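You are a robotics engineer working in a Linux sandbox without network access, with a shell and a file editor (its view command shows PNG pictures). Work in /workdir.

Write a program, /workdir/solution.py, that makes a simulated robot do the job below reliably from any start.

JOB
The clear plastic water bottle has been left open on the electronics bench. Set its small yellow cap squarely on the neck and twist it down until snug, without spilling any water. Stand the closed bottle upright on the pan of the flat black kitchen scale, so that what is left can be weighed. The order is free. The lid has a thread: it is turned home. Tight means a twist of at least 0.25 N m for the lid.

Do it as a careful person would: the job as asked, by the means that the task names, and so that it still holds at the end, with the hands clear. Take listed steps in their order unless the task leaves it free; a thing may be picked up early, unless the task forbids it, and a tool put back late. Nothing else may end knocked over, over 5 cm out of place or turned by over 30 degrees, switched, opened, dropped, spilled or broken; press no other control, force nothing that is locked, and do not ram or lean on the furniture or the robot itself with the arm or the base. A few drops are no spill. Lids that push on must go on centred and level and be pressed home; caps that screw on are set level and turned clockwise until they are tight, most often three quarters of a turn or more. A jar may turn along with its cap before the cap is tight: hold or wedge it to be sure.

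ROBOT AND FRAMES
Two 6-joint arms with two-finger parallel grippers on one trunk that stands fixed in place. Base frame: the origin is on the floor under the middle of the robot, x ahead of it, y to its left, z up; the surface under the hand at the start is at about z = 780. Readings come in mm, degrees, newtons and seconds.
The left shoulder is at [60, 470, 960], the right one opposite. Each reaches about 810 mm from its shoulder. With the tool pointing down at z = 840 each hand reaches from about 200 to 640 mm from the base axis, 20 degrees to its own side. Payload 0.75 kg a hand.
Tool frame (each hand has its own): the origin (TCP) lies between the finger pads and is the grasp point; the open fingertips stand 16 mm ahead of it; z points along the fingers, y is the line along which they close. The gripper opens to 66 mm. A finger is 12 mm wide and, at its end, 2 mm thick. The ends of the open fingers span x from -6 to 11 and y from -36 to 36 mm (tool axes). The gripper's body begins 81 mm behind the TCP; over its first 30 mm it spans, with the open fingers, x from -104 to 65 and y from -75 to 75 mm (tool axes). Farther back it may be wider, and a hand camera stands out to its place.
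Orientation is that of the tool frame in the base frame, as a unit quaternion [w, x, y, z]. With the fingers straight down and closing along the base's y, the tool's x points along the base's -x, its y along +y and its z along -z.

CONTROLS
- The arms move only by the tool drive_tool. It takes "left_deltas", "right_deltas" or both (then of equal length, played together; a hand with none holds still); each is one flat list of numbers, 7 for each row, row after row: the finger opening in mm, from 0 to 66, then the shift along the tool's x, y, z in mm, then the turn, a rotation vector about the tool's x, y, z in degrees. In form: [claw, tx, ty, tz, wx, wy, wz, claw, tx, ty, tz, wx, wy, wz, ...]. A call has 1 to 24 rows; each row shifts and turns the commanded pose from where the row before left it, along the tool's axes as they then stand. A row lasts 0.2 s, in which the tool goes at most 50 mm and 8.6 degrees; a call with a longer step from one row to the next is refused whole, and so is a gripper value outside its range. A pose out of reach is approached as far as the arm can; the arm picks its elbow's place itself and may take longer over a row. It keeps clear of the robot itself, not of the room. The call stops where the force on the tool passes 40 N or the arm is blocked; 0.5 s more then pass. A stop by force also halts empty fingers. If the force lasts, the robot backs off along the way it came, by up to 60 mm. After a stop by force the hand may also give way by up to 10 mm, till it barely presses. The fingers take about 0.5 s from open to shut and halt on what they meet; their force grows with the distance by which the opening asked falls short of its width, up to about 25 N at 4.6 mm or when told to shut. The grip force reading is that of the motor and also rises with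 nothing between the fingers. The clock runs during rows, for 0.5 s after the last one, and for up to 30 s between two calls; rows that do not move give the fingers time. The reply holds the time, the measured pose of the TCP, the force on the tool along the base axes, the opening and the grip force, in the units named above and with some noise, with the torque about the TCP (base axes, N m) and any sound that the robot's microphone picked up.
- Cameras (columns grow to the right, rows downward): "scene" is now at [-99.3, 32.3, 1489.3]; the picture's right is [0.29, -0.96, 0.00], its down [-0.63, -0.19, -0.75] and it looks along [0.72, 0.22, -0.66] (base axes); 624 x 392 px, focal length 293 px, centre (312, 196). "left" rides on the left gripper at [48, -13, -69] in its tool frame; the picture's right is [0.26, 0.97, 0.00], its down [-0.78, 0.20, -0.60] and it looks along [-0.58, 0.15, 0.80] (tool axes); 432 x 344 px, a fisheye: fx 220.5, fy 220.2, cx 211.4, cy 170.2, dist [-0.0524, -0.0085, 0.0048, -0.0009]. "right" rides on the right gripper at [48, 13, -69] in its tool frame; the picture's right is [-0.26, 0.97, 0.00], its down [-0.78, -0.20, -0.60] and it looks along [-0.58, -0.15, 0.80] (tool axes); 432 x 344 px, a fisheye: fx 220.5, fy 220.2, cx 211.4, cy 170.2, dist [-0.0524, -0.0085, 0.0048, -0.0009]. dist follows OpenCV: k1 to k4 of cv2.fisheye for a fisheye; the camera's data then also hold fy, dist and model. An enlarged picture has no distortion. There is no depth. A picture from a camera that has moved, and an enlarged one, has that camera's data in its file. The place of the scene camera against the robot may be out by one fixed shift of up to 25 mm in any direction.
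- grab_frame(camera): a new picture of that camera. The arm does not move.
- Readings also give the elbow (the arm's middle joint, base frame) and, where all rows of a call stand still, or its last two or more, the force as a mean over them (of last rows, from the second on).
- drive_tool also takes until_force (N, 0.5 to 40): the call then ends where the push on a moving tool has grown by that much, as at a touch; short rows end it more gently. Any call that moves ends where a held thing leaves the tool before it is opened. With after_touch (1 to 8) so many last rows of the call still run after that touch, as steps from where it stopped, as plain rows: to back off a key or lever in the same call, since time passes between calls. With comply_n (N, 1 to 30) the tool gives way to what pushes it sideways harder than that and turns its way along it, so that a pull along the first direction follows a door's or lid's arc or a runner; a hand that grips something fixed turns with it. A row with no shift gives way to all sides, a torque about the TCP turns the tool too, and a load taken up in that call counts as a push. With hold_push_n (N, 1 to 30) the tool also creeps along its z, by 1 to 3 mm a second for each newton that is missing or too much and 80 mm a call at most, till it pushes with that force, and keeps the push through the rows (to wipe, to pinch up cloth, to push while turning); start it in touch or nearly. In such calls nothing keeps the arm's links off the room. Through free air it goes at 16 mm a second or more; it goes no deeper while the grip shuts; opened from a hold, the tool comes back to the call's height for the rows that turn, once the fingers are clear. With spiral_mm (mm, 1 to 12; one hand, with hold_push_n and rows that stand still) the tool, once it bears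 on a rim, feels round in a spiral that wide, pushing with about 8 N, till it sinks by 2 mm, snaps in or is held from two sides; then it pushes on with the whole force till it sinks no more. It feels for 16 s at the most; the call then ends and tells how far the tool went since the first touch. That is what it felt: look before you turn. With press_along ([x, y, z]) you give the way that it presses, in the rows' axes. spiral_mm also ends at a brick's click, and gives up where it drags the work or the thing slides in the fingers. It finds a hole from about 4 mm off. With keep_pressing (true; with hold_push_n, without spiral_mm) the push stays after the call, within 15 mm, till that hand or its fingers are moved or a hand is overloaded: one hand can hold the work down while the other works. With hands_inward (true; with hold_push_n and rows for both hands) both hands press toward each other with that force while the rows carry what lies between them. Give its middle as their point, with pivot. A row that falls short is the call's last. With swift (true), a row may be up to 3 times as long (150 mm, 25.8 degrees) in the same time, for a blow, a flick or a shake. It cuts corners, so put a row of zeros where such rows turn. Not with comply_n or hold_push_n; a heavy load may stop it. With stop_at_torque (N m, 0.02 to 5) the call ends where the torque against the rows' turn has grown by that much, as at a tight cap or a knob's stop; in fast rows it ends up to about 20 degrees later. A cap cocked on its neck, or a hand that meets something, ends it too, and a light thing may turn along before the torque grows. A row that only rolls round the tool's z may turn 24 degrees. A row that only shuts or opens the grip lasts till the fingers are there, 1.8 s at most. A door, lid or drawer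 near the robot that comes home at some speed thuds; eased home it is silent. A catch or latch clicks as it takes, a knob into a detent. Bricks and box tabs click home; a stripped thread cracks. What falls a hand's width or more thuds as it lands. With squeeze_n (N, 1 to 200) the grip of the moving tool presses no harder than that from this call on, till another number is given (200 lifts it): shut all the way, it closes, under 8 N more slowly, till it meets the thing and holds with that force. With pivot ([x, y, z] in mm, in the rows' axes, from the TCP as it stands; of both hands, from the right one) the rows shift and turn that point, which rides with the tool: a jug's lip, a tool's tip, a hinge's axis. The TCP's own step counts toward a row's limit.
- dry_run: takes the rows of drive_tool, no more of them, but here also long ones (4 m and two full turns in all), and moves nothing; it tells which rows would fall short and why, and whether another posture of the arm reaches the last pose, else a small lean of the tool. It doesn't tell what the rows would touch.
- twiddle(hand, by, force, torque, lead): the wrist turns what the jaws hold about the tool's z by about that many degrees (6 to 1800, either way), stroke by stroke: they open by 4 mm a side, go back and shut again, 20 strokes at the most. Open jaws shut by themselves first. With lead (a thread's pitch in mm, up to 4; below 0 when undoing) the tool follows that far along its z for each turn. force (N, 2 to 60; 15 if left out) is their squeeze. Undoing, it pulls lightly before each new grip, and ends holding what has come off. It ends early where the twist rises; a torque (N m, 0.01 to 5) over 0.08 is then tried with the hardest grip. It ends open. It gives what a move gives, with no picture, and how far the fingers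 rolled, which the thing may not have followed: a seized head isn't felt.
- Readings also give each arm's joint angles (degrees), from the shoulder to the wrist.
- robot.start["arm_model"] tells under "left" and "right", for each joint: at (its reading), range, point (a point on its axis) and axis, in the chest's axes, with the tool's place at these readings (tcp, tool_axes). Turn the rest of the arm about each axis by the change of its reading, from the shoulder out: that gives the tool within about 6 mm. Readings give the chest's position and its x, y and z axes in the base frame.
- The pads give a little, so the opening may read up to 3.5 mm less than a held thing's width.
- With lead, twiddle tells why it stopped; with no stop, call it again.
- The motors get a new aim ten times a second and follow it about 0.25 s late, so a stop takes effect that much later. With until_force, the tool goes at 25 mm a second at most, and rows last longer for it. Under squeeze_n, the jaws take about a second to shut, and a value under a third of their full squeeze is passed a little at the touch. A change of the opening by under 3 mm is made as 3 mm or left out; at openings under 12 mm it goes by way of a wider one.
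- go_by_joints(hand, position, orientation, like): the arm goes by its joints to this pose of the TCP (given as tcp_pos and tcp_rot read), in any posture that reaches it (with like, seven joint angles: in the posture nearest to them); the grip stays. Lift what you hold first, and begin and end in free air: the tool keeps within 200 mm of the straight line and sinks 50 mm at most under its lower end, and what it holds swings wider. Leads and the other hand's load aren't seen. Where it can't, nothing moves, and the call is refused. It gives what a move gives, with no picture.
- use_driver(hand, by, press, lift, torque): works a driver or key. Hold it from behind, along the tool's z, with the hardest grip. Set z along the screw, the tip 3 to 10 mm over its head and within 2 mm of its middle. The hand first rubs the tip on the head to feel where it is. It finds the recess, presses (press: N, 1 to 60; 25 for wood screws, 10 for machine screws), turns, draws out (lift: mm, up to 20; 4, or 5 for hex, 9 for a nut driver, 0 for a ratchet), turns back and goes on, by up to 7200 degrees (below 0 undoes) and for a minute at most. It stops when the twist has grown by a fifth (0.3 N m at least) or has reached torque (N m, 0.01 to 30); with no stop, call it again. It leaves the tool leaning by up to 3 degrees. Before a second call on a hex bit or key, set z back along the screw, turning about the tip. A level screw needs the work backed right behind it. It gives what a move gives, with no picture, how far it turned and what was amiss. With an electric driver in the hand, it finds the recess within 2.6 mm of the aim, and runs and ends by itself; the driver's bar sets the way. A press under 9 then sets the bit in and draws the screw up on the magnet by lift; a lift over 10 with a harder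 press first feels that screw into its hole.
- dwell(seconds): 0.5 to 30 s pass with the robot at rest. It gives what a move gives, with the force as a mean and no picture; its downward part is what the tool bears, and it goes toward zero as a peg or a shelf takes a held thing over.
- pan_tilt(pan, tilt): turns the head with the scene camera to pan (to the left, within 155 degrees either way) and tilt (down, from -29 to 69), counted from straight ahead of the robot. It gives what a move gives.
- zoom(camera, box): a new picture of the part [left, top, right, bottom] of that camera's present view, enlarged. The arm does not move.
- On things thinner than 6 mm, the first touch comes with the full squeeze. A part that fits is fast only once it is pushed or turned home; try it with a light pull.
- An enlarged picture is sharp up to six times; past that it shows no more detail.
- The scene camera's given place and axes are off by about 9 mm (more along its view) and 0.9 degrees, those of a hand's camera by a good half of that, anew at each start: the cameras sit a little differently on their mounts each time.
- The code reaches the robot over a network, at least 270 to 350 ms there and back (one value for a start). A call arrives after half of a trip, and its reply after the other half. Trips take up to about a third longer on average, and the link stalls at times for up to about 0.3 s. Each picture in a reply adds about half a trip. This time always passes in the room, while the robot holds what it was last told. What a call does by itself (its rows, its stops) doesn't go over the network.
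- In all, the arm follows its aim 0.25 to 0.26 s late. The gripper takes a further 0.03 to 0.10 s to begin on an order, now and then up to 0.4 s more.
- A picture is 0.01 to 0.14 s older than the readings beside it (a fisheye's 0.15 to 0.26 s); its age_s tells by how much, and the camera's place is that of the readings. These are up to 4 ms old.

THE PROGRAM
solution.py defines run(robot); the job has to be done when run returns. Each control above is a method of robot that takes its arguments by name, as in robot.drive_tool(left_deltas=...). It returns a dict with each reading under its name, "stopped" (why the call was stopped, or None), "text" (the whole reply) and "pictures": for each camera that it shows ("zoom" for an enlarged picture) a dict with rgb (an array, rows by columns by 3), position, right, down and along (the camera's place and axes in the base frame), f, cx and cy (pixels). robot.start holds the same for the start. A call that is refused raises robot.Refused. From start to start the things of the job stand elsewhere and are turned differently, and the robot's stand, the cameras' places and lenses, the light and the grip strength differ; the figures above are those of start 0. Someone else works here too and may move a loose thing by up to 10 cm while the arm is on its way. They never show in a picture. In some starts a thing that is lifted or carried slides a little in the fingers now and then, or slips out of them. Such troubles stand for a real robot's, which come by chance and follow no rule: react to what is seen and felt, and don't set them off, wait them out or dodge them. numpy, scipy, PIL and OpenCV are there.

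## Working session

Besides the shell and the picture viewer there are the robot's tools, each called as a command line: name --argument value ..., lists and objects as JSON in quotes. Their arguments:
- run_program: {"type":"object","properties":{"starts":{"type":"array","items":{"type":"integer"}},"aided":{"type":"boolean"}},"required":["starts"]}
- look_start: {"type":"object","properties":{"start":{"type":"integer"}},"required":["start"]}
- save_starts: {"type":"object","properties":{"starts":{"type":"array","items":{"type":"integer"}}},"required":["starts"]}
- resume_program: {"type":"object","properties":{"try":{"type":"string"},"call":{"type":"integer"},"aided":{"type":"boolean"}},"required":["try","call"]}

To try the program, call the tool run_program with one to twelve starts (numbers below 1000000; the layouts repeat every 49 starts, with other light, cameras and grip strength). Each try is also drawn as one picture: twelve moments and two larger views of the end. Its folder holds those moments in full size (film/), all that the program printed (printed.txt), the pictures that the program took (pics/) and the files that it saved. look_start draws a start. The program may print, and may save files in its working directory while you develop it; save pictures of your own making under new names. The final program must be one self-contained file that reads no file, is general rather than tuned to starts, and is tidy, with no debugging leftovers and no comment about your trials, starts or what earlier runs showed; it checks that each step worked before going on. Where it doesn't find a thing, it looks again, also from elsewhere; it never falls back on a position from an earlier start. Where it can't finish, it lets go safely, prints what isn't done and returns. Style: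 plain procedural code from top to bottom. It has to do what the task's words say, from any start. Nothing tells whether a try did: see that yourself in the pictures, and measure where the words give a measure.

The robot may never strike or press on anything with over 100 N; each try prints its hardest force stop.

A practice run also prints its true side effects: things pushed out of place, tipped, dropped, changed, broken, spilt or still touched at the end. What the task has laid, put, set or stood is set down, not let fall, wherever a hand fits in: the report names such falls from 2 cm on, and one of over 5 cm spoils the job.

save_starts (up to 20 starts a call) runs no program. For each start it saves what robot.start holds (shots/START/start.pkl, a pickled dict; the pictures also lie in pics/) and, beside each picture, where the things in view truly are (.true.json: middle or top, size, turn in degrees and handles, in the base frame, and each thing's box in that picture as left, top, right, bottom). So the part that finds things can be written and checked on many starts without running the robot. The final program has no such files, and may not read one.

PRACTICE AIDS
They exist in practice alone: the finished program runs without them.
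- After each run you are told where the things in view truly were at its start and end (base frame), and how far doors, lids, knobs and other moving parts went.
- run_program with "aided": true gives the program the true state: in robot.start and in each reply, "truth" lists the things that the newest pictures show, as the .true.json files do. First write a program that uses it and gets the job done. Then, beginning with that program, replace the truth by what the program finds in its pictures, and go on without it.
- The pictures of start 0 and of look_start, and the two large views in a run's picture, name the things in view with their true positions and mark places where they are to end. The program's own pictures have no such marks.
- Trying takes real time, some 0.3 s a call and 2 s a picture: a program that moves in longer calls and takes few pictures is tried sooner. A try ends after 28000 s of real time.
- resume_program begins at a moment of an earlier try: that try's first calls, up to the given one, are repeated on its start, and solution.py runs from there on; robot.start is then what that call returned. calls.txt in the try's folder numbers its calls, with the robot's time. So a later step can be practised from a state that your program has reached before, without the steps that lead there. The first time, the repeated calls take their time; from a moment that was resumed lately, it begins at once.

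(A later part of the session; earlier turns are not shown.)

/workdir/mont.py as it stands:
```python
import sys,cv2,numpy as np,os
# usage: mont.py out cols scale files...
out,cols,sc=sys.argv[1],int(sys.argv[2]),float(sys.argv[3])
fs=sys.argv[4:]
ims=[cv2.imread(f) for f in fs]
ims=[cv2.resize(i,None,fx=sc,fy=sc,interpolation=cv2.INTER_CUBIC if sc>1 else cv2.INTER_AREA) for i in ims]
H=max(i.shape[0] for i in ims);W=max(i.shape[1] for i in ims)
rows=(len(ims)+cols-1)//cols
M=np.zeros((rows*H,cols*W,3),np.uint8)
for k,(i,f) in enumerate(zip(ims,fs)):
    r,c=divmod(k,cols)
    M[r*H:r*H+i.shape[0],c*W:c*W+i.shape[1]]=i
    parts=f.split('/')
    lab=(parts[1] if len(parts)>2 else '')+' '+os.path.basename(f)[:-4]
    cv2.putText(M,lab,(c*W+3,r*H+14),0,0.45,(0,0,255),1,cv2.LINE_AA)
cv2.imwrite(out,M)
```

```bash
cd /workdir && tail -3 runs/017_start0/dev.txt | cut -c1-200; grep -n -B2 -A2 '>>' runs/017_start1/dev.txt | cut -c1-330; tail -3 runs/017_start1/dev.txt | cut -c1-200; python3 mont.py view/m.png 2 1 $(ls runs/017_start0/pics/*zoom.png | tail -1) $(ls runs/017_start1/pics/*zoom.png | tail -1)
```

```text
 171.2 #143       truth  B [326.0, -118.0, 887.0] 89.0 1 [779.0, 995.0]  L [339.0, -193.0, 1066.0] -89.0 1
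 171.2 #143 == checkpoint ready 143
 176.4 #145 over 65 right p [ 356.9  -98.1 1078.2] err [ 1.75 -0.89  4.64] rerr [ 0.4 -0.1 -0.3] F [1.3, 1.5, 4.2] T [-0.1, 0.16, -0.02] w 30.6 q [51.4, 25.7, 0.0, 50.1, 0.0, 103.9, 0.0]
85-  87.2 #74 lower left p [382.1 154.1 993.4] err [ 2.07  1.86 34.32] rerr [-4.4 -3.1  0.5] F [-6.5, 9.5, 35.4] T [0.2, 0.43, -0.16] w 23.0 q [44.6, 13.1, 0.0, 141.8, 0.3, -72.5, 1.0]
86-  87.2 #75       truth  B [387.0, 130.0, 888.0] 124.0 18 [774.0, 1003.0]  L [450.0, -100.0, 786.0] -90.0 0
87:  87.2 #76    >> drive_tool ['stops so far: 1, the hardest at 40 N', 'stopped in row 3 (left hand): the force on the tool passed its limit at 40 N (the readings are from after the stop); the commanded pose is now the measured one']
88-  89.1 #76 lower left p [383.3 155.1 992.7] err [0. 0. 0.] rerr [0. 0. 0.] F [0.7, 0.1, 1.8] T [0.09, 0.12, 0.06] w 23.0 q [44.4, 13.7, 0.0, 141.8, 0.4, -73.5, 0.9]
89-  89.1 #77       truth  B [388.0, 131.0, 888.0] 124.0 18 [774.0, 1003.0]  L [450.0, -100.0, 786.0] -90.0 0
90:  89.1 #78    >> drive_tool ['stops so far: 1, the hardest at 40 N']
91-  91.0 #78 lower left p [383.2 155.2 992.7] err [-0.1  0.1  4. ] rerr [-0.4 -0.2  0.1] F [-1.1, 3.0, 1.7] T [-0.21, -0.25, -0.11] w 23.0 q [44.4, 14.0, 0.0, 141.8, 0.4, -74.1, 1.0]
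92-  91.0 #79       truth  B [388.0, 131.0, 888.0] 124.0 18 [774.0, 1003.0]  L [450.0, -100.0, 786.0] -90.0 0
93:  91.0 #80    >> drive_tool ['stops so far: 1, the hardest at 40 N']
94-  92.8 #80 lower left p [383.2 155.3 992.7] err [-0.1  0.2  8. ] rerr [-0.6 -0.4  0.1] F [-3.0, 3.9, 10.1] T [0.32, 0.33, -0.08] w 23.0 q [44.5, 14.2, 0.0, 141.7, 0.4, -74.8, 1.0]
95-  92.8 #81       truth  B [388.0, 131.0, 888.0] 124.0 18 [774.0, 1003.0]  L [450.0, -100.0, 786.0] -90.0 0
96:  92.8 #82    >> drive_tool ['stops so far: 1, the hardest at 40 N']
97-  94.7 #82 lower left p [383.1 155.6 992.5] err [-0.2  0.5 11.8] rerr [-1.3 -1.  -0. ] F [-3.1, 5.0, 11.6] T [0.25, 0.32, -0.06] w 23.0 q [44.5, 14.9, 0.0, 141.7, 0.5, -76.3, 1.1]
98-  94.7 #83       truth  B [388.0, 131.0, 888.0] 125.0 18 [774.0, 1003.0]  L [450.0, -100.0, 786.0] -90.0 0
99:  94.7 #84    >> drive_tool ['stops so far: 1, the hardest at 40 N']
100-  96.6 #84 lower left p [383.1 155.5 992.4] err [-0.2  0.4 15.7] rerr [-1.6 -1.3  0.1] F [-4.6, 5.3, 14.4] T [0.22, 0.32, -0.08] w 23.0 q [44.5, 15.3, 0.0, 141.6, 0.5, -77.1, 1.1]
101-  96.6 #85       truth  B [388.0, 131.0, 888.0] 125.0 18 [773.0, 1003.0]  L [450.0, -100.0, 786.0] -90.0 0
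102:  96.6 #86    >> drive_tool ['stops so far: 1, the hardest at 40 N']
103-  98.5 #86 lower left p [383.4 156.  992.2] err [ 0.1  0.9 19.5] rerr [-2.2 -1.7  0.2] F [-6.3, 9.1, 18.7] T [0.23, 0.34, -0.16] w 23.0 q [44.4, 16.0, 0.0, 141.6, 0.7, -78.3, 1.3]
104-  98.5 #87       truth  B [388.0, 131.0, 888.0] 125.0 18 [773.0, 1003.0]  L [450.0, -100.0, 786.0] -90.0 0
105:  98.5 #88    >> drive_tool ['stops so far: 1, the hardest at 40 N']
106- 100.4 #88 lower left p [383.6 156.5 992.1] err [ 0.3  1.4 23.4] rerr [-2.7 -2.1  0.3] F [-8.7, 8.9, 22.7] T [0.19, 0.35, 0.01] w 23.0 q [44.4, 16.5, 0.0, 141.5, 0.7, -79.4, 1.4]
107- 100.4 #89       truth  B [388.0, 132.0, 888.0] 125.0 19 [773.0, 1003.0]  L [450.0, -100.0, 786.0] -90.0 0
108: 100.4 #90    >> drive_tool ['stops so far: 1, the hardest at 40 N']
109- 102.3 #90 lower left p [384.2 156.3 991.9] err [ 0.9  1.2 27.2] rerr [-3.2 -2.5  0.3] F [-6.8, 9.4, 25.3] T [0.2, 0.38, -0.13] w 23.0 q [44.4, 17.1, 0.0, 141.3, 0.8, -80.4, 1.4]
110- 102.3 #91       truth  B [389.0, 132.0, 888.0] 125.0 19 [773.0, 1003.0]  L [450.0, -100.0, 786.0] -90.0 0
111: 102.3 #92    >> drive_tool ['stops so far: 1, the hardest at 40 N']
112- 104.1 #92 lower left p [384.3 156.7 991.7] err [ 1.   1.6 31. ] rerr [-3.7 -2.9  0.5] F [-6.5, 9.4, 29.0] T [0.19, 0.36, -0.13] w 23.0 q [44.4, 17.6, 0.0, 141.2, 0.9, -81.5, 1.4]
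113- 104.1 #93       truth  B [389.0, 132.0, 888.0] 125.0 19 [773.0, 1003.0]  L [450.0, -100.0, 786.0] -90.0 0
114: 104.1 #94    >> drive_tool ['stops so far: 1, the hardest at 40 N']
115- 106.0 #94 lower left p [384.2 157.2 991.8] err [ 0.9  2.1 35.1] rerr [-4.1 -3.3  0.6] F [-7.2, 10.3, 32.8] T [0.16, 0.43, -0.12] w 23.0 q [44.4, 18.1, 0.0, 141.1, 0.9, -82.5, 1.4]
116- 106.0 #95       truth  B [389.0, 132.0, 888.0] 125.0 19 [773.0, 1003.0]  L [450.0, -100.0, 786.0] -90.0 0
117: 106.0 #96    >> drive_tool ['stops so far: 1, the hardest at 40 N']
118- 107.9 #96 lower left p [385.4 157.7 991.6] err [ 2.1  2.6 38.9] rerr [-4.6 -3.6  0.7] F [-8.1, 8.7, 36.2] T [0.14, 0.43, 0.0] w 23.4 q [44.3, 18.7, 0.0, 140.9, 1.1, -83.4, 1.4]
119- 107.9 #97       truth  B [390.0, 132.0, 888.0] 126.0 19 [773.0, 1003.0]  L [450.0, -100.0, 786.0] -90.0 0
120: 107.9 #98    >> drive_tool ['stops so far: 2, the hardest at 40 N', 'stopped in row 3 (left hand): the force on the tool passed its limit at 40 N (the readings are from after the stop); the commanded pose is now the measured one']
121- 109.8 #98 lower left p [386.3 157.9 991. ] err [0. 0. 0.] rerr [0. 0. 0.] F [0.4, -1.2, -6.2] T [-0.26, -0.2, -0.09] w 23.4 q [44.2, 19.1, 0.0, 140.7, 1.1, -84.1, 1.5]
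122- 109.8 #99       truth  B [390.0, 132.0, 888.0] 126.0 19 [773.0, 1003.0]  L [450.0, -100.0, 786.0] -90.0 0
123: 109.8 #100    >> drive_tool ['stops so far: 2, the hardest at 40 N']
124- 111.7 #100 lower left p [386.2 157.9 991.1] err [-0.1  0.   4.1] rerr [-0.1 -0.1  0. ] F [-1.2, 0.5, 7.2] T [0.31, 0.35, 0.03] w 23.4 q [44.2, 19.2, 0.0, 140.7, 1.1, -84.2, 1.5]
125- 111.7 #101       truth  B [390.0, 132.0, 888.0] 126.0 19 [773.0, 1003.0]  L [450.0, -100.0, 786.0] -90.0 0
126: 111.7 #102    >> drive_tool ['stops so far: 2, the hardest at 40 N']
127- 113.7 #102 lower left p [385.7 158.4 991.1] err [-0.6  0.5  8.1] rerr [-0.5 -0.6 -0.1] F [-2.0, 1.9, 9.8] T [0.28, 0.31, -0.05] w 23.4 q [44.3, 19.7, 0.0, 140.7, 1.1, -85.4, 1.6]
128- 113.7 #103       truth  B [390.0, 132.0, 888.0] 126.0 19 [773.0, 1003.0]  L [450.0, -100.0, 786.0] -90.0 0
129: 113.7 #104    >> drive_tool ['stops so far: 2, the hardest at 40 N']
130- 115.6 #104 lower left p [385.6 159.4 990.8] err [-0.7  1.5 11.8] rerr [-1.1 -0.9  0. ] F [-6.3, 5.9, 13.4] T [0.18, 0.37, 0.02] w 23.4 q [44.2, 20.3, 0.0, 140.7, 1.2, -86.6, 1.8]
131- 115.6 #105       truth  B [390.0, 133.0, 888.0] 126.0 19 [773.0, 1003.0]  L [450.0, -100.0, 786.0] -90.0 0
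132: 115.6 #106    >> drive_tool ['stops so far: 2, the hardest at 40 N']
133- 117.5 #106 lower left p [385.5 159.9 990.7] err [-0.8  2.  15.7] rerr [-1.7 -1.3  0.2] F [-5.7, 7.8, 16.3] T [0.22, 0.35, -0.11] w 23.4 q [44.2, 20.8, 0.0, 140.6, 1.3, -87.7, 1.9]
134- 117.5 #107       truth  B [390.0, 133.0, 888.0] 126.0 19 [773.0, 1003.0]  L [450.0, -100.0, 786.0] -90.0 0
135: 117.5 #108    >> drive_tool ['stops so far: 2, the hardest at 40 N']
136- 119.4 #108 lower left p [385.8 159.7 990.7] err [-0.5  1.8 19.7] rerr [-2.1 -1.6  0. ] F [-7.4, 7.4, 19.2] T [0.23, 0.42, -0.16] w 23.4 q [44.2, 21.4, 0.0, 140.3, 1.3, -88.6, 1.9]
137- 119.4 #109       truth  B [390.0, 133.0, 888.0] 126.0 19 [773.0, 1003.0]  L [450.0, -100.0, 786.0] -90.0 0
138: 119.4 #110    >> drive_tool ['stops so far: 2, the hardest at 40 N']
139- 121.3 #110 lower left p [386.2 160.1 990.5] err [-0.1  2.2 23.5] rerr [-2.6 -2.1  0.2] F [-7.2, 7.6, 21.6] T [0.17, 0.39, -0.13] w 23.4 q [44.1, 21.9, 0.0, 140.2, 1.3, -89.6, 2.0]
140- 121.3 #111       truth  B [390.0, 133.0, 888.0] 126.0 19 [773.0, 1003.0]  L [450.0, -100.0, 786.0] -90.0 0
141: 121.3 #112    >> drive_tool ['stops so far: 2, the hardest at 40 N']
142- 123.2 #112 lower left p [386.6 160.2 990.4] err [ 0.3  2.3 27.4] rerr [-3.1 -2.5  0.1] F [-7.4, 8.9, 26.9] T [0.19, 0.42, -0.1] w 23.4 q [44.1, 22.5, 0.0, 139.9, 1.3, -90.5, 2.1]
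143- 123.2 #113       truth  B [390.0, 133.0, 888.0] 126.0 20 [773.0, 1003.0]  L [450.0, -100.0, 786.0] -90.0 0
144: 123.2 #114    >> drive_tool ['stops so far: 2, the hardest at 40 N']
145- 125.0 #114 lower left p [386.7 159.9 990.4] err [ 0.4  2.  31.4] rerr [-3.5 -2.9  0.1] F [-9.0, 9.7, 28.5] T [0.2, 0.43, -0.14] w 23.4 q [44.1, 23.0, 0.0, 139.6, 1.3, -91.4, 2.1]
146- 125.0 #115       truth  B [390.0, 133.0, 888.0] 126.0 19 [773.0, 1003.0]  L [450.0, -100.0, 786.0] -90.0 0
147: 125.0 #116    >> drive_tool ['stops so far: 2, the hardest at 40 N']
148- 126.9 #116 lower left p [387.4 160.9 990. ] err [ 1.1  3.  35. ] rerr [-4.  -3.2  0.3] F [-6.5, 10.3, 32.5] T [0.18, 0.46, -0.15] w 23.4 q [44.0, 23.6, 0.0, 139.5, 1.4, -92.4, 2.4]
149- 126.9 #117       truth  B [391.0, 134.0, 888.0] 126.0 20 [773.0, 1003.0]  L [450.0, -100.0, 786.0] -90.0 0
150: 126.9 #118    >> drive_tool ['stops so far: 2, the hardest at 40 N']
151- 128.8 #118 lower left p [387.7 161.5 990. ] err [ 1.4  3.6 39. ] rerr [-4.5 -3.7  0.4] F [-8.6, 12.0, 35.7] T [0.21, 0.45, -0.14] w 23.4 q [43.9, 24.1, 0.0, 139.3, 1.4, -93.4, 2.4]
152- 128.8 #119       truth  B [391.0, 134.0, 888.0] 127.0 20 [773.0, 1003.0]  L [450.0, -100.0, 786.0] -90.0 0
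153: 128.8 #120    >> drive_tool ['stops so far: 3, the hardest at 40 N', 'stopped in row 3 (left hand): the force on the tool passed its limit at 40 N (the readings are from after the stop); the commanded pose is now the measured one']
154- 130.7 #120 lower left p [388.6 161.6 989.7] err [0. 0. 0.] rerr [0. 0. 0.] F [1.1, -0.1, -5.4] T [-0.3, -0.33, 0.0] w 23.4 q [43.8, 24.6, 0.0, 139.0, 1.5, -94.0, 2.4]
155- 130.7 #121       truth  B [391.0, 134.0, 888.0] 127.0 20 [773.0, 1003.0]  L [450.0, -100.0, 786.0] -90.0 0
156: 130.7 #122    >> drive_tool ['stops so far: 3, the hardest at 40 N']
157- 132.6 #122 lower left p [388.5 161.5 989.8] err [-0.1 -0.1  4.1] rerr [ 0.1  0.1 -0. ] F [1.1, -1.3, 6.3] T [0.25, 0.35, -0.02] w 23.4 q [43.9, 24.6, 0.0, 139.1, 1.5, -93.9, 2.4]
158- 132.6 #123       truth  B [391.0, 134.0, 888.0] 127.0 20 [773.0, 1003.0]  L [450.0, -100.0, 786.0] -90.0 0
159: 132.6 #124    >> drive_tool ['stops so far: 3, the hardest at 40 N']
160- 134.5 #124 lower left p [387.6 162.  989.6] err [-1.   0.4  7.9] rerr [-0.5 -0.4 -0.2] F [-2.5, 2.7, 10.4] T [0.28, 0.33, -0.05] w 23.4 q [43.9, 25.0, 0.0, 139.1, 1.5, -95.0, 2.5]
161- 134.5 #125       truth  B [391.0, 134.0, 888.0] 126.0 20 [773.0, 1003.0]  L [450.0, -100.0, 786.0] -90.0 0
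162: 134.5 #126    >> drive_tool ['stops so far: 3, the hardest at 40 N']
163- 136.4 #126 lower left p [387.2 162.9 989. ] err [-1.4  1.3 11.3] rerr [-1.1 -0.7 -0.1] F [-6.2, 7.5, 14.7] T [0.23, 0.41, -0.12] w 23.4 q [43.9, 25.7, 0.0, 138.9, 1.6, -96.4, 2.7]
164- 136.4 #127       truth  B [391.0, 135.0, 888.0] 127.0 20 [772.0, 1003.0]  L [450.0, -100.0, 786.0] -90.0 0
165: 136.4 #128    >> drive_tool ['stops so far: 3, the hardest at 40 N']
166- 138.3 #128 lower left p [387.3 162.9 989. ] err [-1.3  1.3 15.3] rerr [-1.5 -1.2 -0.1] F [-7.1, 7.3, 16.6] T [0.21, 0.39, -0.07] w 23.4 q [43.9, 26.1, 0.0, 138.7, 1.6, -97.1, 2.8]
167- 138.3 #129       truth  B [391.0, 134.0, 888.0] 127.0 20 [772.0, 1003.0]  L [450.0, -100.0, 786.0] -90.0 0
168: 138.3 #130    >> drive_tool ['stops so far: 3, the hardest at 40 N']
169- 140.1 #130 lower left p [387.4 163.  988.9] err [-1.2  1.4 19.2] rerr [-2.  -1.6 -0. ] F [-7.3, 7.8, 20.6] T [0.22, 0.41, -0.12] w 23.4 q [43.9, 26.7, 0.0, 138.4, 1.6, -98.1, 2.9]
170- 140.1 #131       truth  B [391.0, 134.0, 888.0] 127.0 20 [772.0, 1003.0]  L [450.0, -100.0, 786.0] -90.0 0
171: 140.1 #132    >> drive_tool ['stops so far: 3, the hardest at 40 N']
172- 142.1 #132 lower left p [387.5 163.3 988.8] err [-1.1  1.7 23.1] rerr [-2.7 -2.  -0.1] F [-7.2, 8.6, 24.9] T [0.2, 0.45, -0.08] w 23.4 q [43.8, 27.4, 0.0, 138.1, 1.6, -99.3, 3.1]
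173- 142.1 #133       truth  B [391.0, 135.0, 888.0] 127.0 20 [772.0, 1003.0]  L [450.0, -100.0, 786.0] -90.0 0
174: 142.1 #134    >> pan_tilt ['stops so far: 3, the hardest at 40 N']
175- 144.0 #137 pick_out cap_outline 3048 [447.08 -94.34 760.95] [445.12 -94.1  763.97] 0.99
176- 144.0 #137 cap in scene [445.12 -94.1  780.  ]
177- 144.0 #137 == checkpoint clear 137
178: 144.0 #138    >> drive_tool ['stops so far: 3, the hardest at 40 N']
179: 146.5 #139    >> drive_tool ['stops so far: 3, the hardest at 40 N']
180: 148.7 #140    >> drive_tool ['stops so far: 3, the hardest at 40 N']
181- 151.0 #140 station 160 right p [ 414.9 -123.6  940.8] err [-0.87 -3.89  0.3 ] rerr [-0.3  0.5 -0.5] F [-13.1, -13.8, -1.9] T [-0.31, 0.32, -0.02] w 65.9 q [44.3, 30.2, 0.0, 69.1, 0.1, 81.4, -0.3]
182- 151.0 #141 calib right [ 8.19 -2.   -4.66] 0.67
--
184- 151.0 #142       truth  B [391.0, 134.0, 888.0] 127.0 21 [772.0, 1003.0]  L [450.0, -100.0, 786.0] -90.0 0
185- 151.0 #142 seen [447.32 -99.98 778.5 ] [ 2.19 -5.88 -1.5 ]
186: 151.0 #143    >> drive_tool ['stops so far: 3, the hardest at 40 N']
187- 154.0 #143 station 75 right p [445.7 -96.7 852.6] err [-2.49 -0.62 -0.6 ] rerr [-0.   0.4  0.3] F [-15.9, -14.7, 1.7] T [-0.32, 0.28, 0.02] w 65.9 q [44.0, 43.1, 0.0, 63.6, 0.1, 73.0, -0.4]
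188- 154.0 #144 calib right [0.7  0.12 0.19] 0.69
--
190- 154.0 #145       truth  B [392.0, 134.0, 888.0] 127.0 21 [772.0, 1003.0]  L [450.0, -100.0, 786.0] -90.0 0
191- 154.0 #145 seen [ 451.28 -101.82  779.13] [ 3.96 -1.84  0.63]
192: 154.0 #146    >> drive_tool ['stops so far: 3, the hardest at 40 N']
193: 156.6 #147    >> drive_tool ['stops so far: 3, the hardest at 40 N']
194- 158.0 #147 station 42 right p [ 452.9 -101.   821.5] err [1.95 2.06 3.03] rerr [ 0.5 -0.2  0.1] F [4.1, 4.4, 5.1] T [-0.39, 0.28, -0.05] w 65.9 q [43.2, 46.1, 0.0, 64.2, 0.0, 69.7, 0.0]
195- 158.0 #148 calib right [ 0.4   0.16 -0.05] 0.66
--
197- 158.0 #149       truth  B [392.0, 134.0, 888.0] 127.0 21 [772.0, 1003.0]  L [450.0, -100.0, 786.0] -90.0 0
198- 158.0 #149 seen [ 451.77 -102.55  779.31] [ 0.49 -0.72  0.18]
199: 158.0 #150    >> drive_tool ['stops so far: 3, the hardest at 40 N']
200: 160.7 #151    >> drive_tool ['stops so far: 3, the hardest at 40 N']
201- 161.9 #152 low right p [ 453.3 -101.   804.6] err [1.38 2.04 2.79] rerr [ 0.4 -0.1  0.1] F [4.5, 5.0, 4.8] T [-0.33, 0.34, -0.05] w 65.9 q [43.2, 47.5, 0.0, 65.0, 0.0, 67.4, -0.1]
202- 161.9 #152 cap in tool [ 2.01 -0.36 25.36]
203: 161.9 #153    >> drive_tool ['stops so far: 3, the hardest at 40 N']
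204: 163.8 #154    >> drive_tool ['stops so far: 3, the hardest at 40 N']
205: 165.0 #155    >> drive_tool ['stops so far: 3, the hardest at 40 N']
206: 166.3 #156    >> drive_tool ['stops so far: 3, the hardest at 40 N']
207- 167.5 #157 low right p [ 452.9 -101.5  796.9] err [-1.79 -0.05  2.  ] rerr [-0.3  0.4  0.6] F [2.8, 3.1, 11.0] T [-0.16, 0.86, 0.19] w 65.9 q [43.2, 48.1, 0.0, 65.3, -0.1, 66.6, -0.7]
208- 167.5 #157 cap in tool [ 0.82 -0.59 17.75]
209: 167.5 #158    >> drive_tool ['stops so far: 3, the hardest at 40 N']
210: 173.0 #159    >> drive_tool ['stops so far: 3, the hardest at 40 N']
211- 174.6 #159 gripped right p [454.  -99.1 796.6] err [-0.69  2.35  1.7 ] rerr [0.3 0.2 0. ] F [9.8, 9.2, 9.7] T [-0.32, 0.64, 0.06] w 30.2 q [43.3, 48.2, 0.0, 65.3, 0.1, 65.9, 0.0]
212- 174.6 #160       truth  B [392.0, 134.0, 888.0] 127.0 21 [772.0, 1003.0]  L [449.0, -98.0, 787.0] -90.0 0
213- 174.6 #161 cap in tool [ 3.25  0.32 17.37]
214: 174.6 #162    >> drive_tool ['stops so far: 3, the hardest at 40 N']
215- 177.8 #162 up right p [ 450.3 -104.6  831.1] err [ -4.39  -3.15 -23.8 ] rerr [-1.7  2.  -0.1] F [-0.9, -0.8, -8.5] T [0.27, -0.41, -0.04] w 30.2 q [43.2, 46.0, 0.0, 62.4, -0.1, 73.6, 0.1]
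216- 177.8 #163       truth  B [392.0, 134.0, 888.0] 127.0 21 [772.0, 1003.0]  L [446.0, -104.0, 821.0] -91.0 3
217: 177.8 #164    >> drive_tool ['stops so far: 3, the hardest at 40 N']
218- 181.5 #164 wait right p [ 343.8 -189.2 1065.7] err [  3.8   0.8 -14.3] rerr [-1.4  1.2 -0.3] F [1.3, 0.1, -9.5] T [0.36, -0.34, 0.02] w 29.9 q [44.7, 9.1, 0.0, 77.4, -0.1, 95.4, -0.1]
219- 181.5 #165       truth  B [392.0, 134.0, 888.0] 127.0 21 [772.0, 1003.0]  L [340.0, -191.0, 1057.0] -87.0 2
220: 181.5 #166    >> drive_tool ['stops so far: 3, the hardest at 40 N']
221- 183.6 #166 lift left p [391.  161.8 988.9] err [ 2.4  0.2 13.2] rerr [-2.4 -1.3 -0. ] F [4.2, -3.2, 2.5] T [-0.49, -0.23, 0.03] w 23.4 q [43.7, 26.9, 0.0, 137.7, 1.7, -97.6, 3.3]
222- 183.6 #167       truth  B [393.0, 133.0, 888.0] 127.0 20 [772.0, 1003.0]  L [340.0, -191.0, 1058.0] -87.0 2
223: 183.6 #168    >> drive_tool ['stops so far: 3, the hardest at 40 N']
224- 185.7 #168 lift left p [390.3 162.  988.9] err [ 2.55 -0.3   3.2 ] rerr [-1.  -0.2  0.1] F [7.2, -5.5, -6.9] T [-0.41, -0.25, -0.03] w 23.4 q [43.8, 26.0, 0.0, 138.3, 1.7, -96.1, 3.0]
225- 185.7 #169       truth  B [392.0, 134.0, 888.0] 126.0 21 [772.0, 1003.0]  L [340.0, -191.0, 1059.0] -87.0 2
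226: 185.7 #170    >> drive_tool ['stops so far: 3, the hardest at 40 N']
227- 187.8 #170 lift left p [387.7 160.8 989.2] err [ 0.45 -2.1  -6.5 ] rerr [ 0.4  0.5 -0.3] F [3.3, -5.6, -7.1] T [0.19, 0.27, 0.13] w 23.4 q [43.8, 25.6, 0.0, 138.6, 1.0, -95.6, 2.7]
228- 187.8 #171       truth  B [391.0, 133.0, 888.0] 126.0 20 [773.0, 1003.0]  L [340.0, -191.0, 1059.0] -86.0 2
229: 187.8 #172    >> drive_tool ['stops so far: 3, the hardest at 40 N']
230- 189.8 #172 lift left p [388.8 162.1 992.8] err [  0.75  -2.   -12.9 ] rerr [ 1.3  1.3 -0.2] F [5.8, -5.7, -18.0] T [-0.22, -0.27, -0.12] w 23.0 q [43.8, 25.0, 0.0, 138.7, 1.5, -95.3, 2.8]
231- 189.8 #173       truth  B [393.0, 140.0, 889.0] 126.0 16 [774.0, 1003.0]  L [340.0, -191.0, 1060.0] -86.0 2
232: 189.8 #174    >> drive_tool ['stops so far: 3, the hardest at 40 N']
233- 192.0 #174 lift left p [388.7 162.3 998. ] err [  0.4   -2.35 -17.7 ] rerr [ 2.1  1.7 -0.2] F [5.5, -5.3, -16.6] T [0.39, 0.25, -0.02] w 22.3 q [43.8, 24.1, 0.0, 138.8, 1.5, -94.9, 2.8]
234- 192.0 #175       truth  B [387.0, 158.0, 890.0] 126.0 7 [779.0, 1001.0]  L [340.0, -191.0, 1060.0] -86.0 2
235: 192.0 #176    >> drive_tool ['stops so far: 3, the hardest at 40 N']
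236- 194.1 #176 lift left p [ 388.3  162.9 1008.6] err [ -0.3  -2.2 -17.1] rerr [ 2.1  1.5 -0.2] F [1.1, -2.4, -15.4] T [0.16, -0.04, 0.0] w 22.3 q [43.8, 22.6, 0.0, 138.8, 1.5, -94.6, 2.9]
237- 194.1 #177       truth  B [388.0, 157.0, 900.0] 126.0 7 [789.0, 1012.0]  L [340.0, -191.0, 1061.0] -86.0 2
238: 194.1 #178    >> drive_tool ['stops so far: 3, the hardest at 40 N']
239- 197.9 #178 carry left p [ 379.   112.8 1005.4] err [ -0.94   2.28 -22.3 ] rerr [2.3 1.6 0.2] F [0.0, 3.1, -16.7] T [-0.3, -0.35, -0.03] w 22.3 q [48.3, 8.2, 0.0, 135.5, 0.2, -53.3, -0.1]
240- 197.9 #179       truth  B [373.0, 123.0, 895.0] 121.0 4 [785.0, 1005.0]  L [340.0, -191.0, 1062.0] -86.0 2
241: 197.9 #180    >> drive_tool ['stops so far: 3, the hardest at 40 N']
242- 201.2 #180 carry left p [ 369.5   58.7 1026.5] err [-1.94  3.88 -6.4 ] rerr [1.1 0.4 0.2] F [-7.9, 13.0, -1.6] T [-0.33, -0.24, 0.04] w 22.3 q [53.0, 10.7, 0.0, 127.3, -0.1, -49.6, 0.0]
243- 201.2 #181       truth  B [367.0, 66.0, 915.0] 116.0 3 [807.0, 1024.0]  L [340.0, -191.0, 1062.0] -86.0 2
244: 201.2 #182    >> drive_tool ['stops so far: 3, the hardest at 40 N']
245- 204.4 #182 carry left p [ 362.     2.4 1010.5] err [-1.27  3.81 -6.5 ] rerr [ 1.1  0.1 -0.1] F [-7.5, 14.0, -1.8] T [-0.42, -0.19, 0.09] w 22.3 q [57.0, 18.0, 0.0, 118.2, -0.4, -46.3, 0.1]
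246- 204.4 #183       truth  B [359.0, 13.0, 899.0] 112.0 4 [790.0, 1008.0]  L [340.0, -191.0, 1063.0] -86.0 2
247: 204.4 #184    >> drive_tool ['stops so far: 3, the hardest at 40 N']
248- 207.7 #184 carry left p [ 353.8  -54.  1008.8] err [-0.97  3.61 -8.3 ] rerr [ 1.1 -0.   0. ] F [-8.8, 15.9, -1.1] T [-0.36, -0.28, -0.07] w 22.3 q [60.8, 24.3, 0.0, 107.6, 0.2, -41.9, -0.3]
249- 207.7 #185       truth  B [351.0, -44.0, 897.0] 109.0 4 [788.0, 1006.0]  L [340.0, -191.0, 1063.0] -86.0 2
250: 207.7 #186    >> drive_tool ['stops so far: 3, the hardest at 40 N']
251- 211.0 #186 carry left p [ 344.5 -110.7 1007.7] err [ -1.47   2.91 -11.2 ] rerr [ 1.6  0.4 -0. ] F [-8.5, 19.4, -1.5] T [-0.37, -0.31, -0.04] w 22.3 q [63.9, 30.8, 0.0, 95.4, 0.0, -35.6, 0.2]
252- 211.0 #187       truth  B [341.0, -101.0, 896.0] 105.0 4 [786.0, 1005.0]  L [340.0, -191.0, 1064.0] -86.0 2
253: 211.0 #188    >> drive_tool ['stops so far: 3, the hardest at 40 N']
254- 212.9 #188 lower left p [ 344.6 -111.5 1003.1] err [ -1.37   2.11 -11.8 ] rerr [ 1.7  0.5 -0.1] F [-6.4, 15.1, 0.7] T [0.39, 0.12, -0.03] w 22.3 q [63.9, 31.3, 0.0, 95.3, 0.0, -35.7, 0.1]
255- 212.9 #189       truth  B [341.0, -101.0, 891.0] 105.0 4 [781.0, 1001.0]  L [340.0, -191.0, 1064.0] -86.0 2
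256: 212.9 #190    >> drive_tool ['stops so far: 3, the hardest at 40 N']
257- 214.8 #190 lower left p [ 344.7 -112.  1001.9] err [-1.27  1.61 -9.  ] rerr [ 1.6  0.4 -0. ] F [-4.1, 8.4, 0.0] T [0.4, 0.16, -0.02] w 22.3 q [63.9, 31.7, 0.0, 95.2, 0.0, -36.3, 0.1]
258- 214.8 #191       truth  B [342.0, -102.0, 890.0] 105.0 4 [780.0, 999.0]  L [339.0, -191.0, 1064.0] -86.0 2
259: 214.8 #192    >> drive_tool ['stops so far: 3, the hardest at 40 N']
260- 216.7 #192 lower left p [ 345.  -112.5 1000. ] err [-0.97  1.11 -6.9 ] rerr [ 1.3  0.2 -0. ] F [-3.7, 10.5, 3.4] T [0.5, 0.24, -0.03] w 22.3 q [64.0, 32.0, 0.0, 95.2, 0.1, -36.8, 0.1]
261- 216.7 #193       truth  B [342.0, -103.0, 888.0] 105.0 4 [778.0, 997.0]  L [339.0, -191.0, 1064.0] -86.0 2
262: 216.7 #194    >> drive_tool ['stops so far: 3, the hardest at 40 N']
263- 218.6 #194 lower left p [ 345.  -112.8 1000. ] err [-0.97  0.81 -2.9 ] rerr [ 1. -0. -0.] F [-1.5, 3.7, 3.4] T [0.44, 0.24, 0.01] w 22.3 q [64.0, 32.3, 0.0, 95.1, 0.1, -37.5, 0.0]
264- 218.6 #195       truth  B [342.0, -103.0, 888.0] 105.0 4 [778.0, 997.0]  L [339.0, -191.0, 1064.0] -86.0 2
265: 218.6 #196    >> drive_tool ['stops so far: 3, the hardest at 40 N']
266- 220.4 #196 lower left p [ 345. -113. 1000.] err [-0.97  0.61  1.1 ] rerr [ 0.4 -0.3 -0. ] F [-2.1, 4.8, 5.5] T [0.47, 0.24, -0.02] w 22.3 q [64.0, 32.5, 0.0, 95.1, 0.2, -38.2, 0.0]
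267- 220.4 #197       truth  B [342.0, -103.0, 888.0] 105.0 4 [778.0, 997.0]  L [339.0, -191.0, 1065.0] -86.0 2
268- 220.4 #197 == checkpoint ready 197
269: 220.4 #198    >> drive_tool ['stops so far: 3, the hardest at 40 N']
270: 224.3 #199    >> drive_tool ['stops so far: 3, the hardest at 40 N']
271- 225.7 #199 over 65 right p [ 356.3  -98.9 1077.1] err [ 0.73 -1.93  2.66] rerr [ 0.4 -0.3 -0.5] F [-9.8, -12.2, -5.9] T [0.2, -0.12, 0.0] w 29.9 q [51.4, 25.3, 0.0, 51.1, 0.0, 103.3, 0.0]
 220.4 #198    >> drive_tool ['stops so far: 3, the hardest at 40 N']
 224.3 #199    >> drive_tool ['stops so far: 3, the hardest at 40 N']
 225.7 #199 over 65 right p [ 356.3  -98.9 1077.1] err [ 0.73 -1.93  2.66] rerr [ 0.4 -0.3 -0.5] F [-9.8, -12.2, -5.9] T [0.2, -0.12, 0.0] w 29.9 q [51.4, 25.3, 0.0, 51.1, 0.0, 103.3, 0.0]
```

View /workdir/view/m.png

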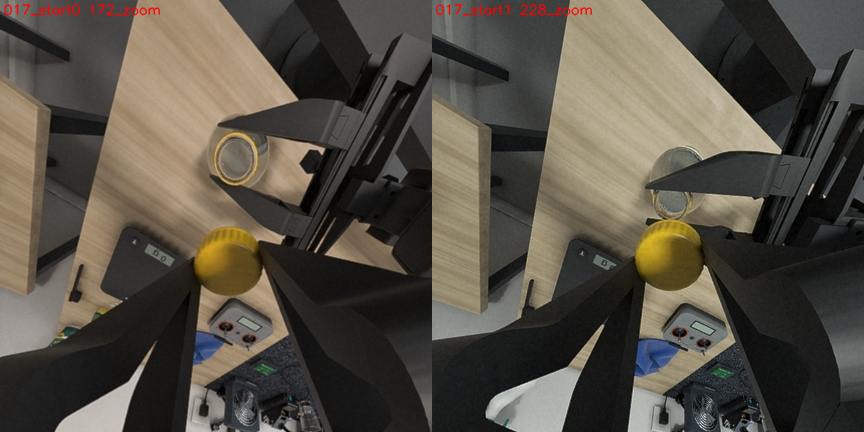

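```bash
cd /workdir && ls && wc -l src/*.py dev.py e14.py && cat src/a_head.py src/b_move.py
```

```text
__pycache__
an1.py
an2.py
an3.py
an4.py
an5.py
an6.py
an7.py
an8.py
an9.py
dv.py
e1.py
e10.py
e11.py
e12.py
e13.py
e14.py
e2.py
e3.py
e4.py
e5.py
e6.py
e7.py
e8.py
e9.py
kin.py
lib0.py
mk.sh
mont.py
pics
plot.py
runs
shots
solution.py
src
start0
view
vis0.py
   83 src/a_head.py
   82 src/b_move.py
  272 src/c_see.py
  167 src/d_job.py
   47 src/dev.py
   34 e14.py
  685 totalwc: dev.py: No such file or directory
```

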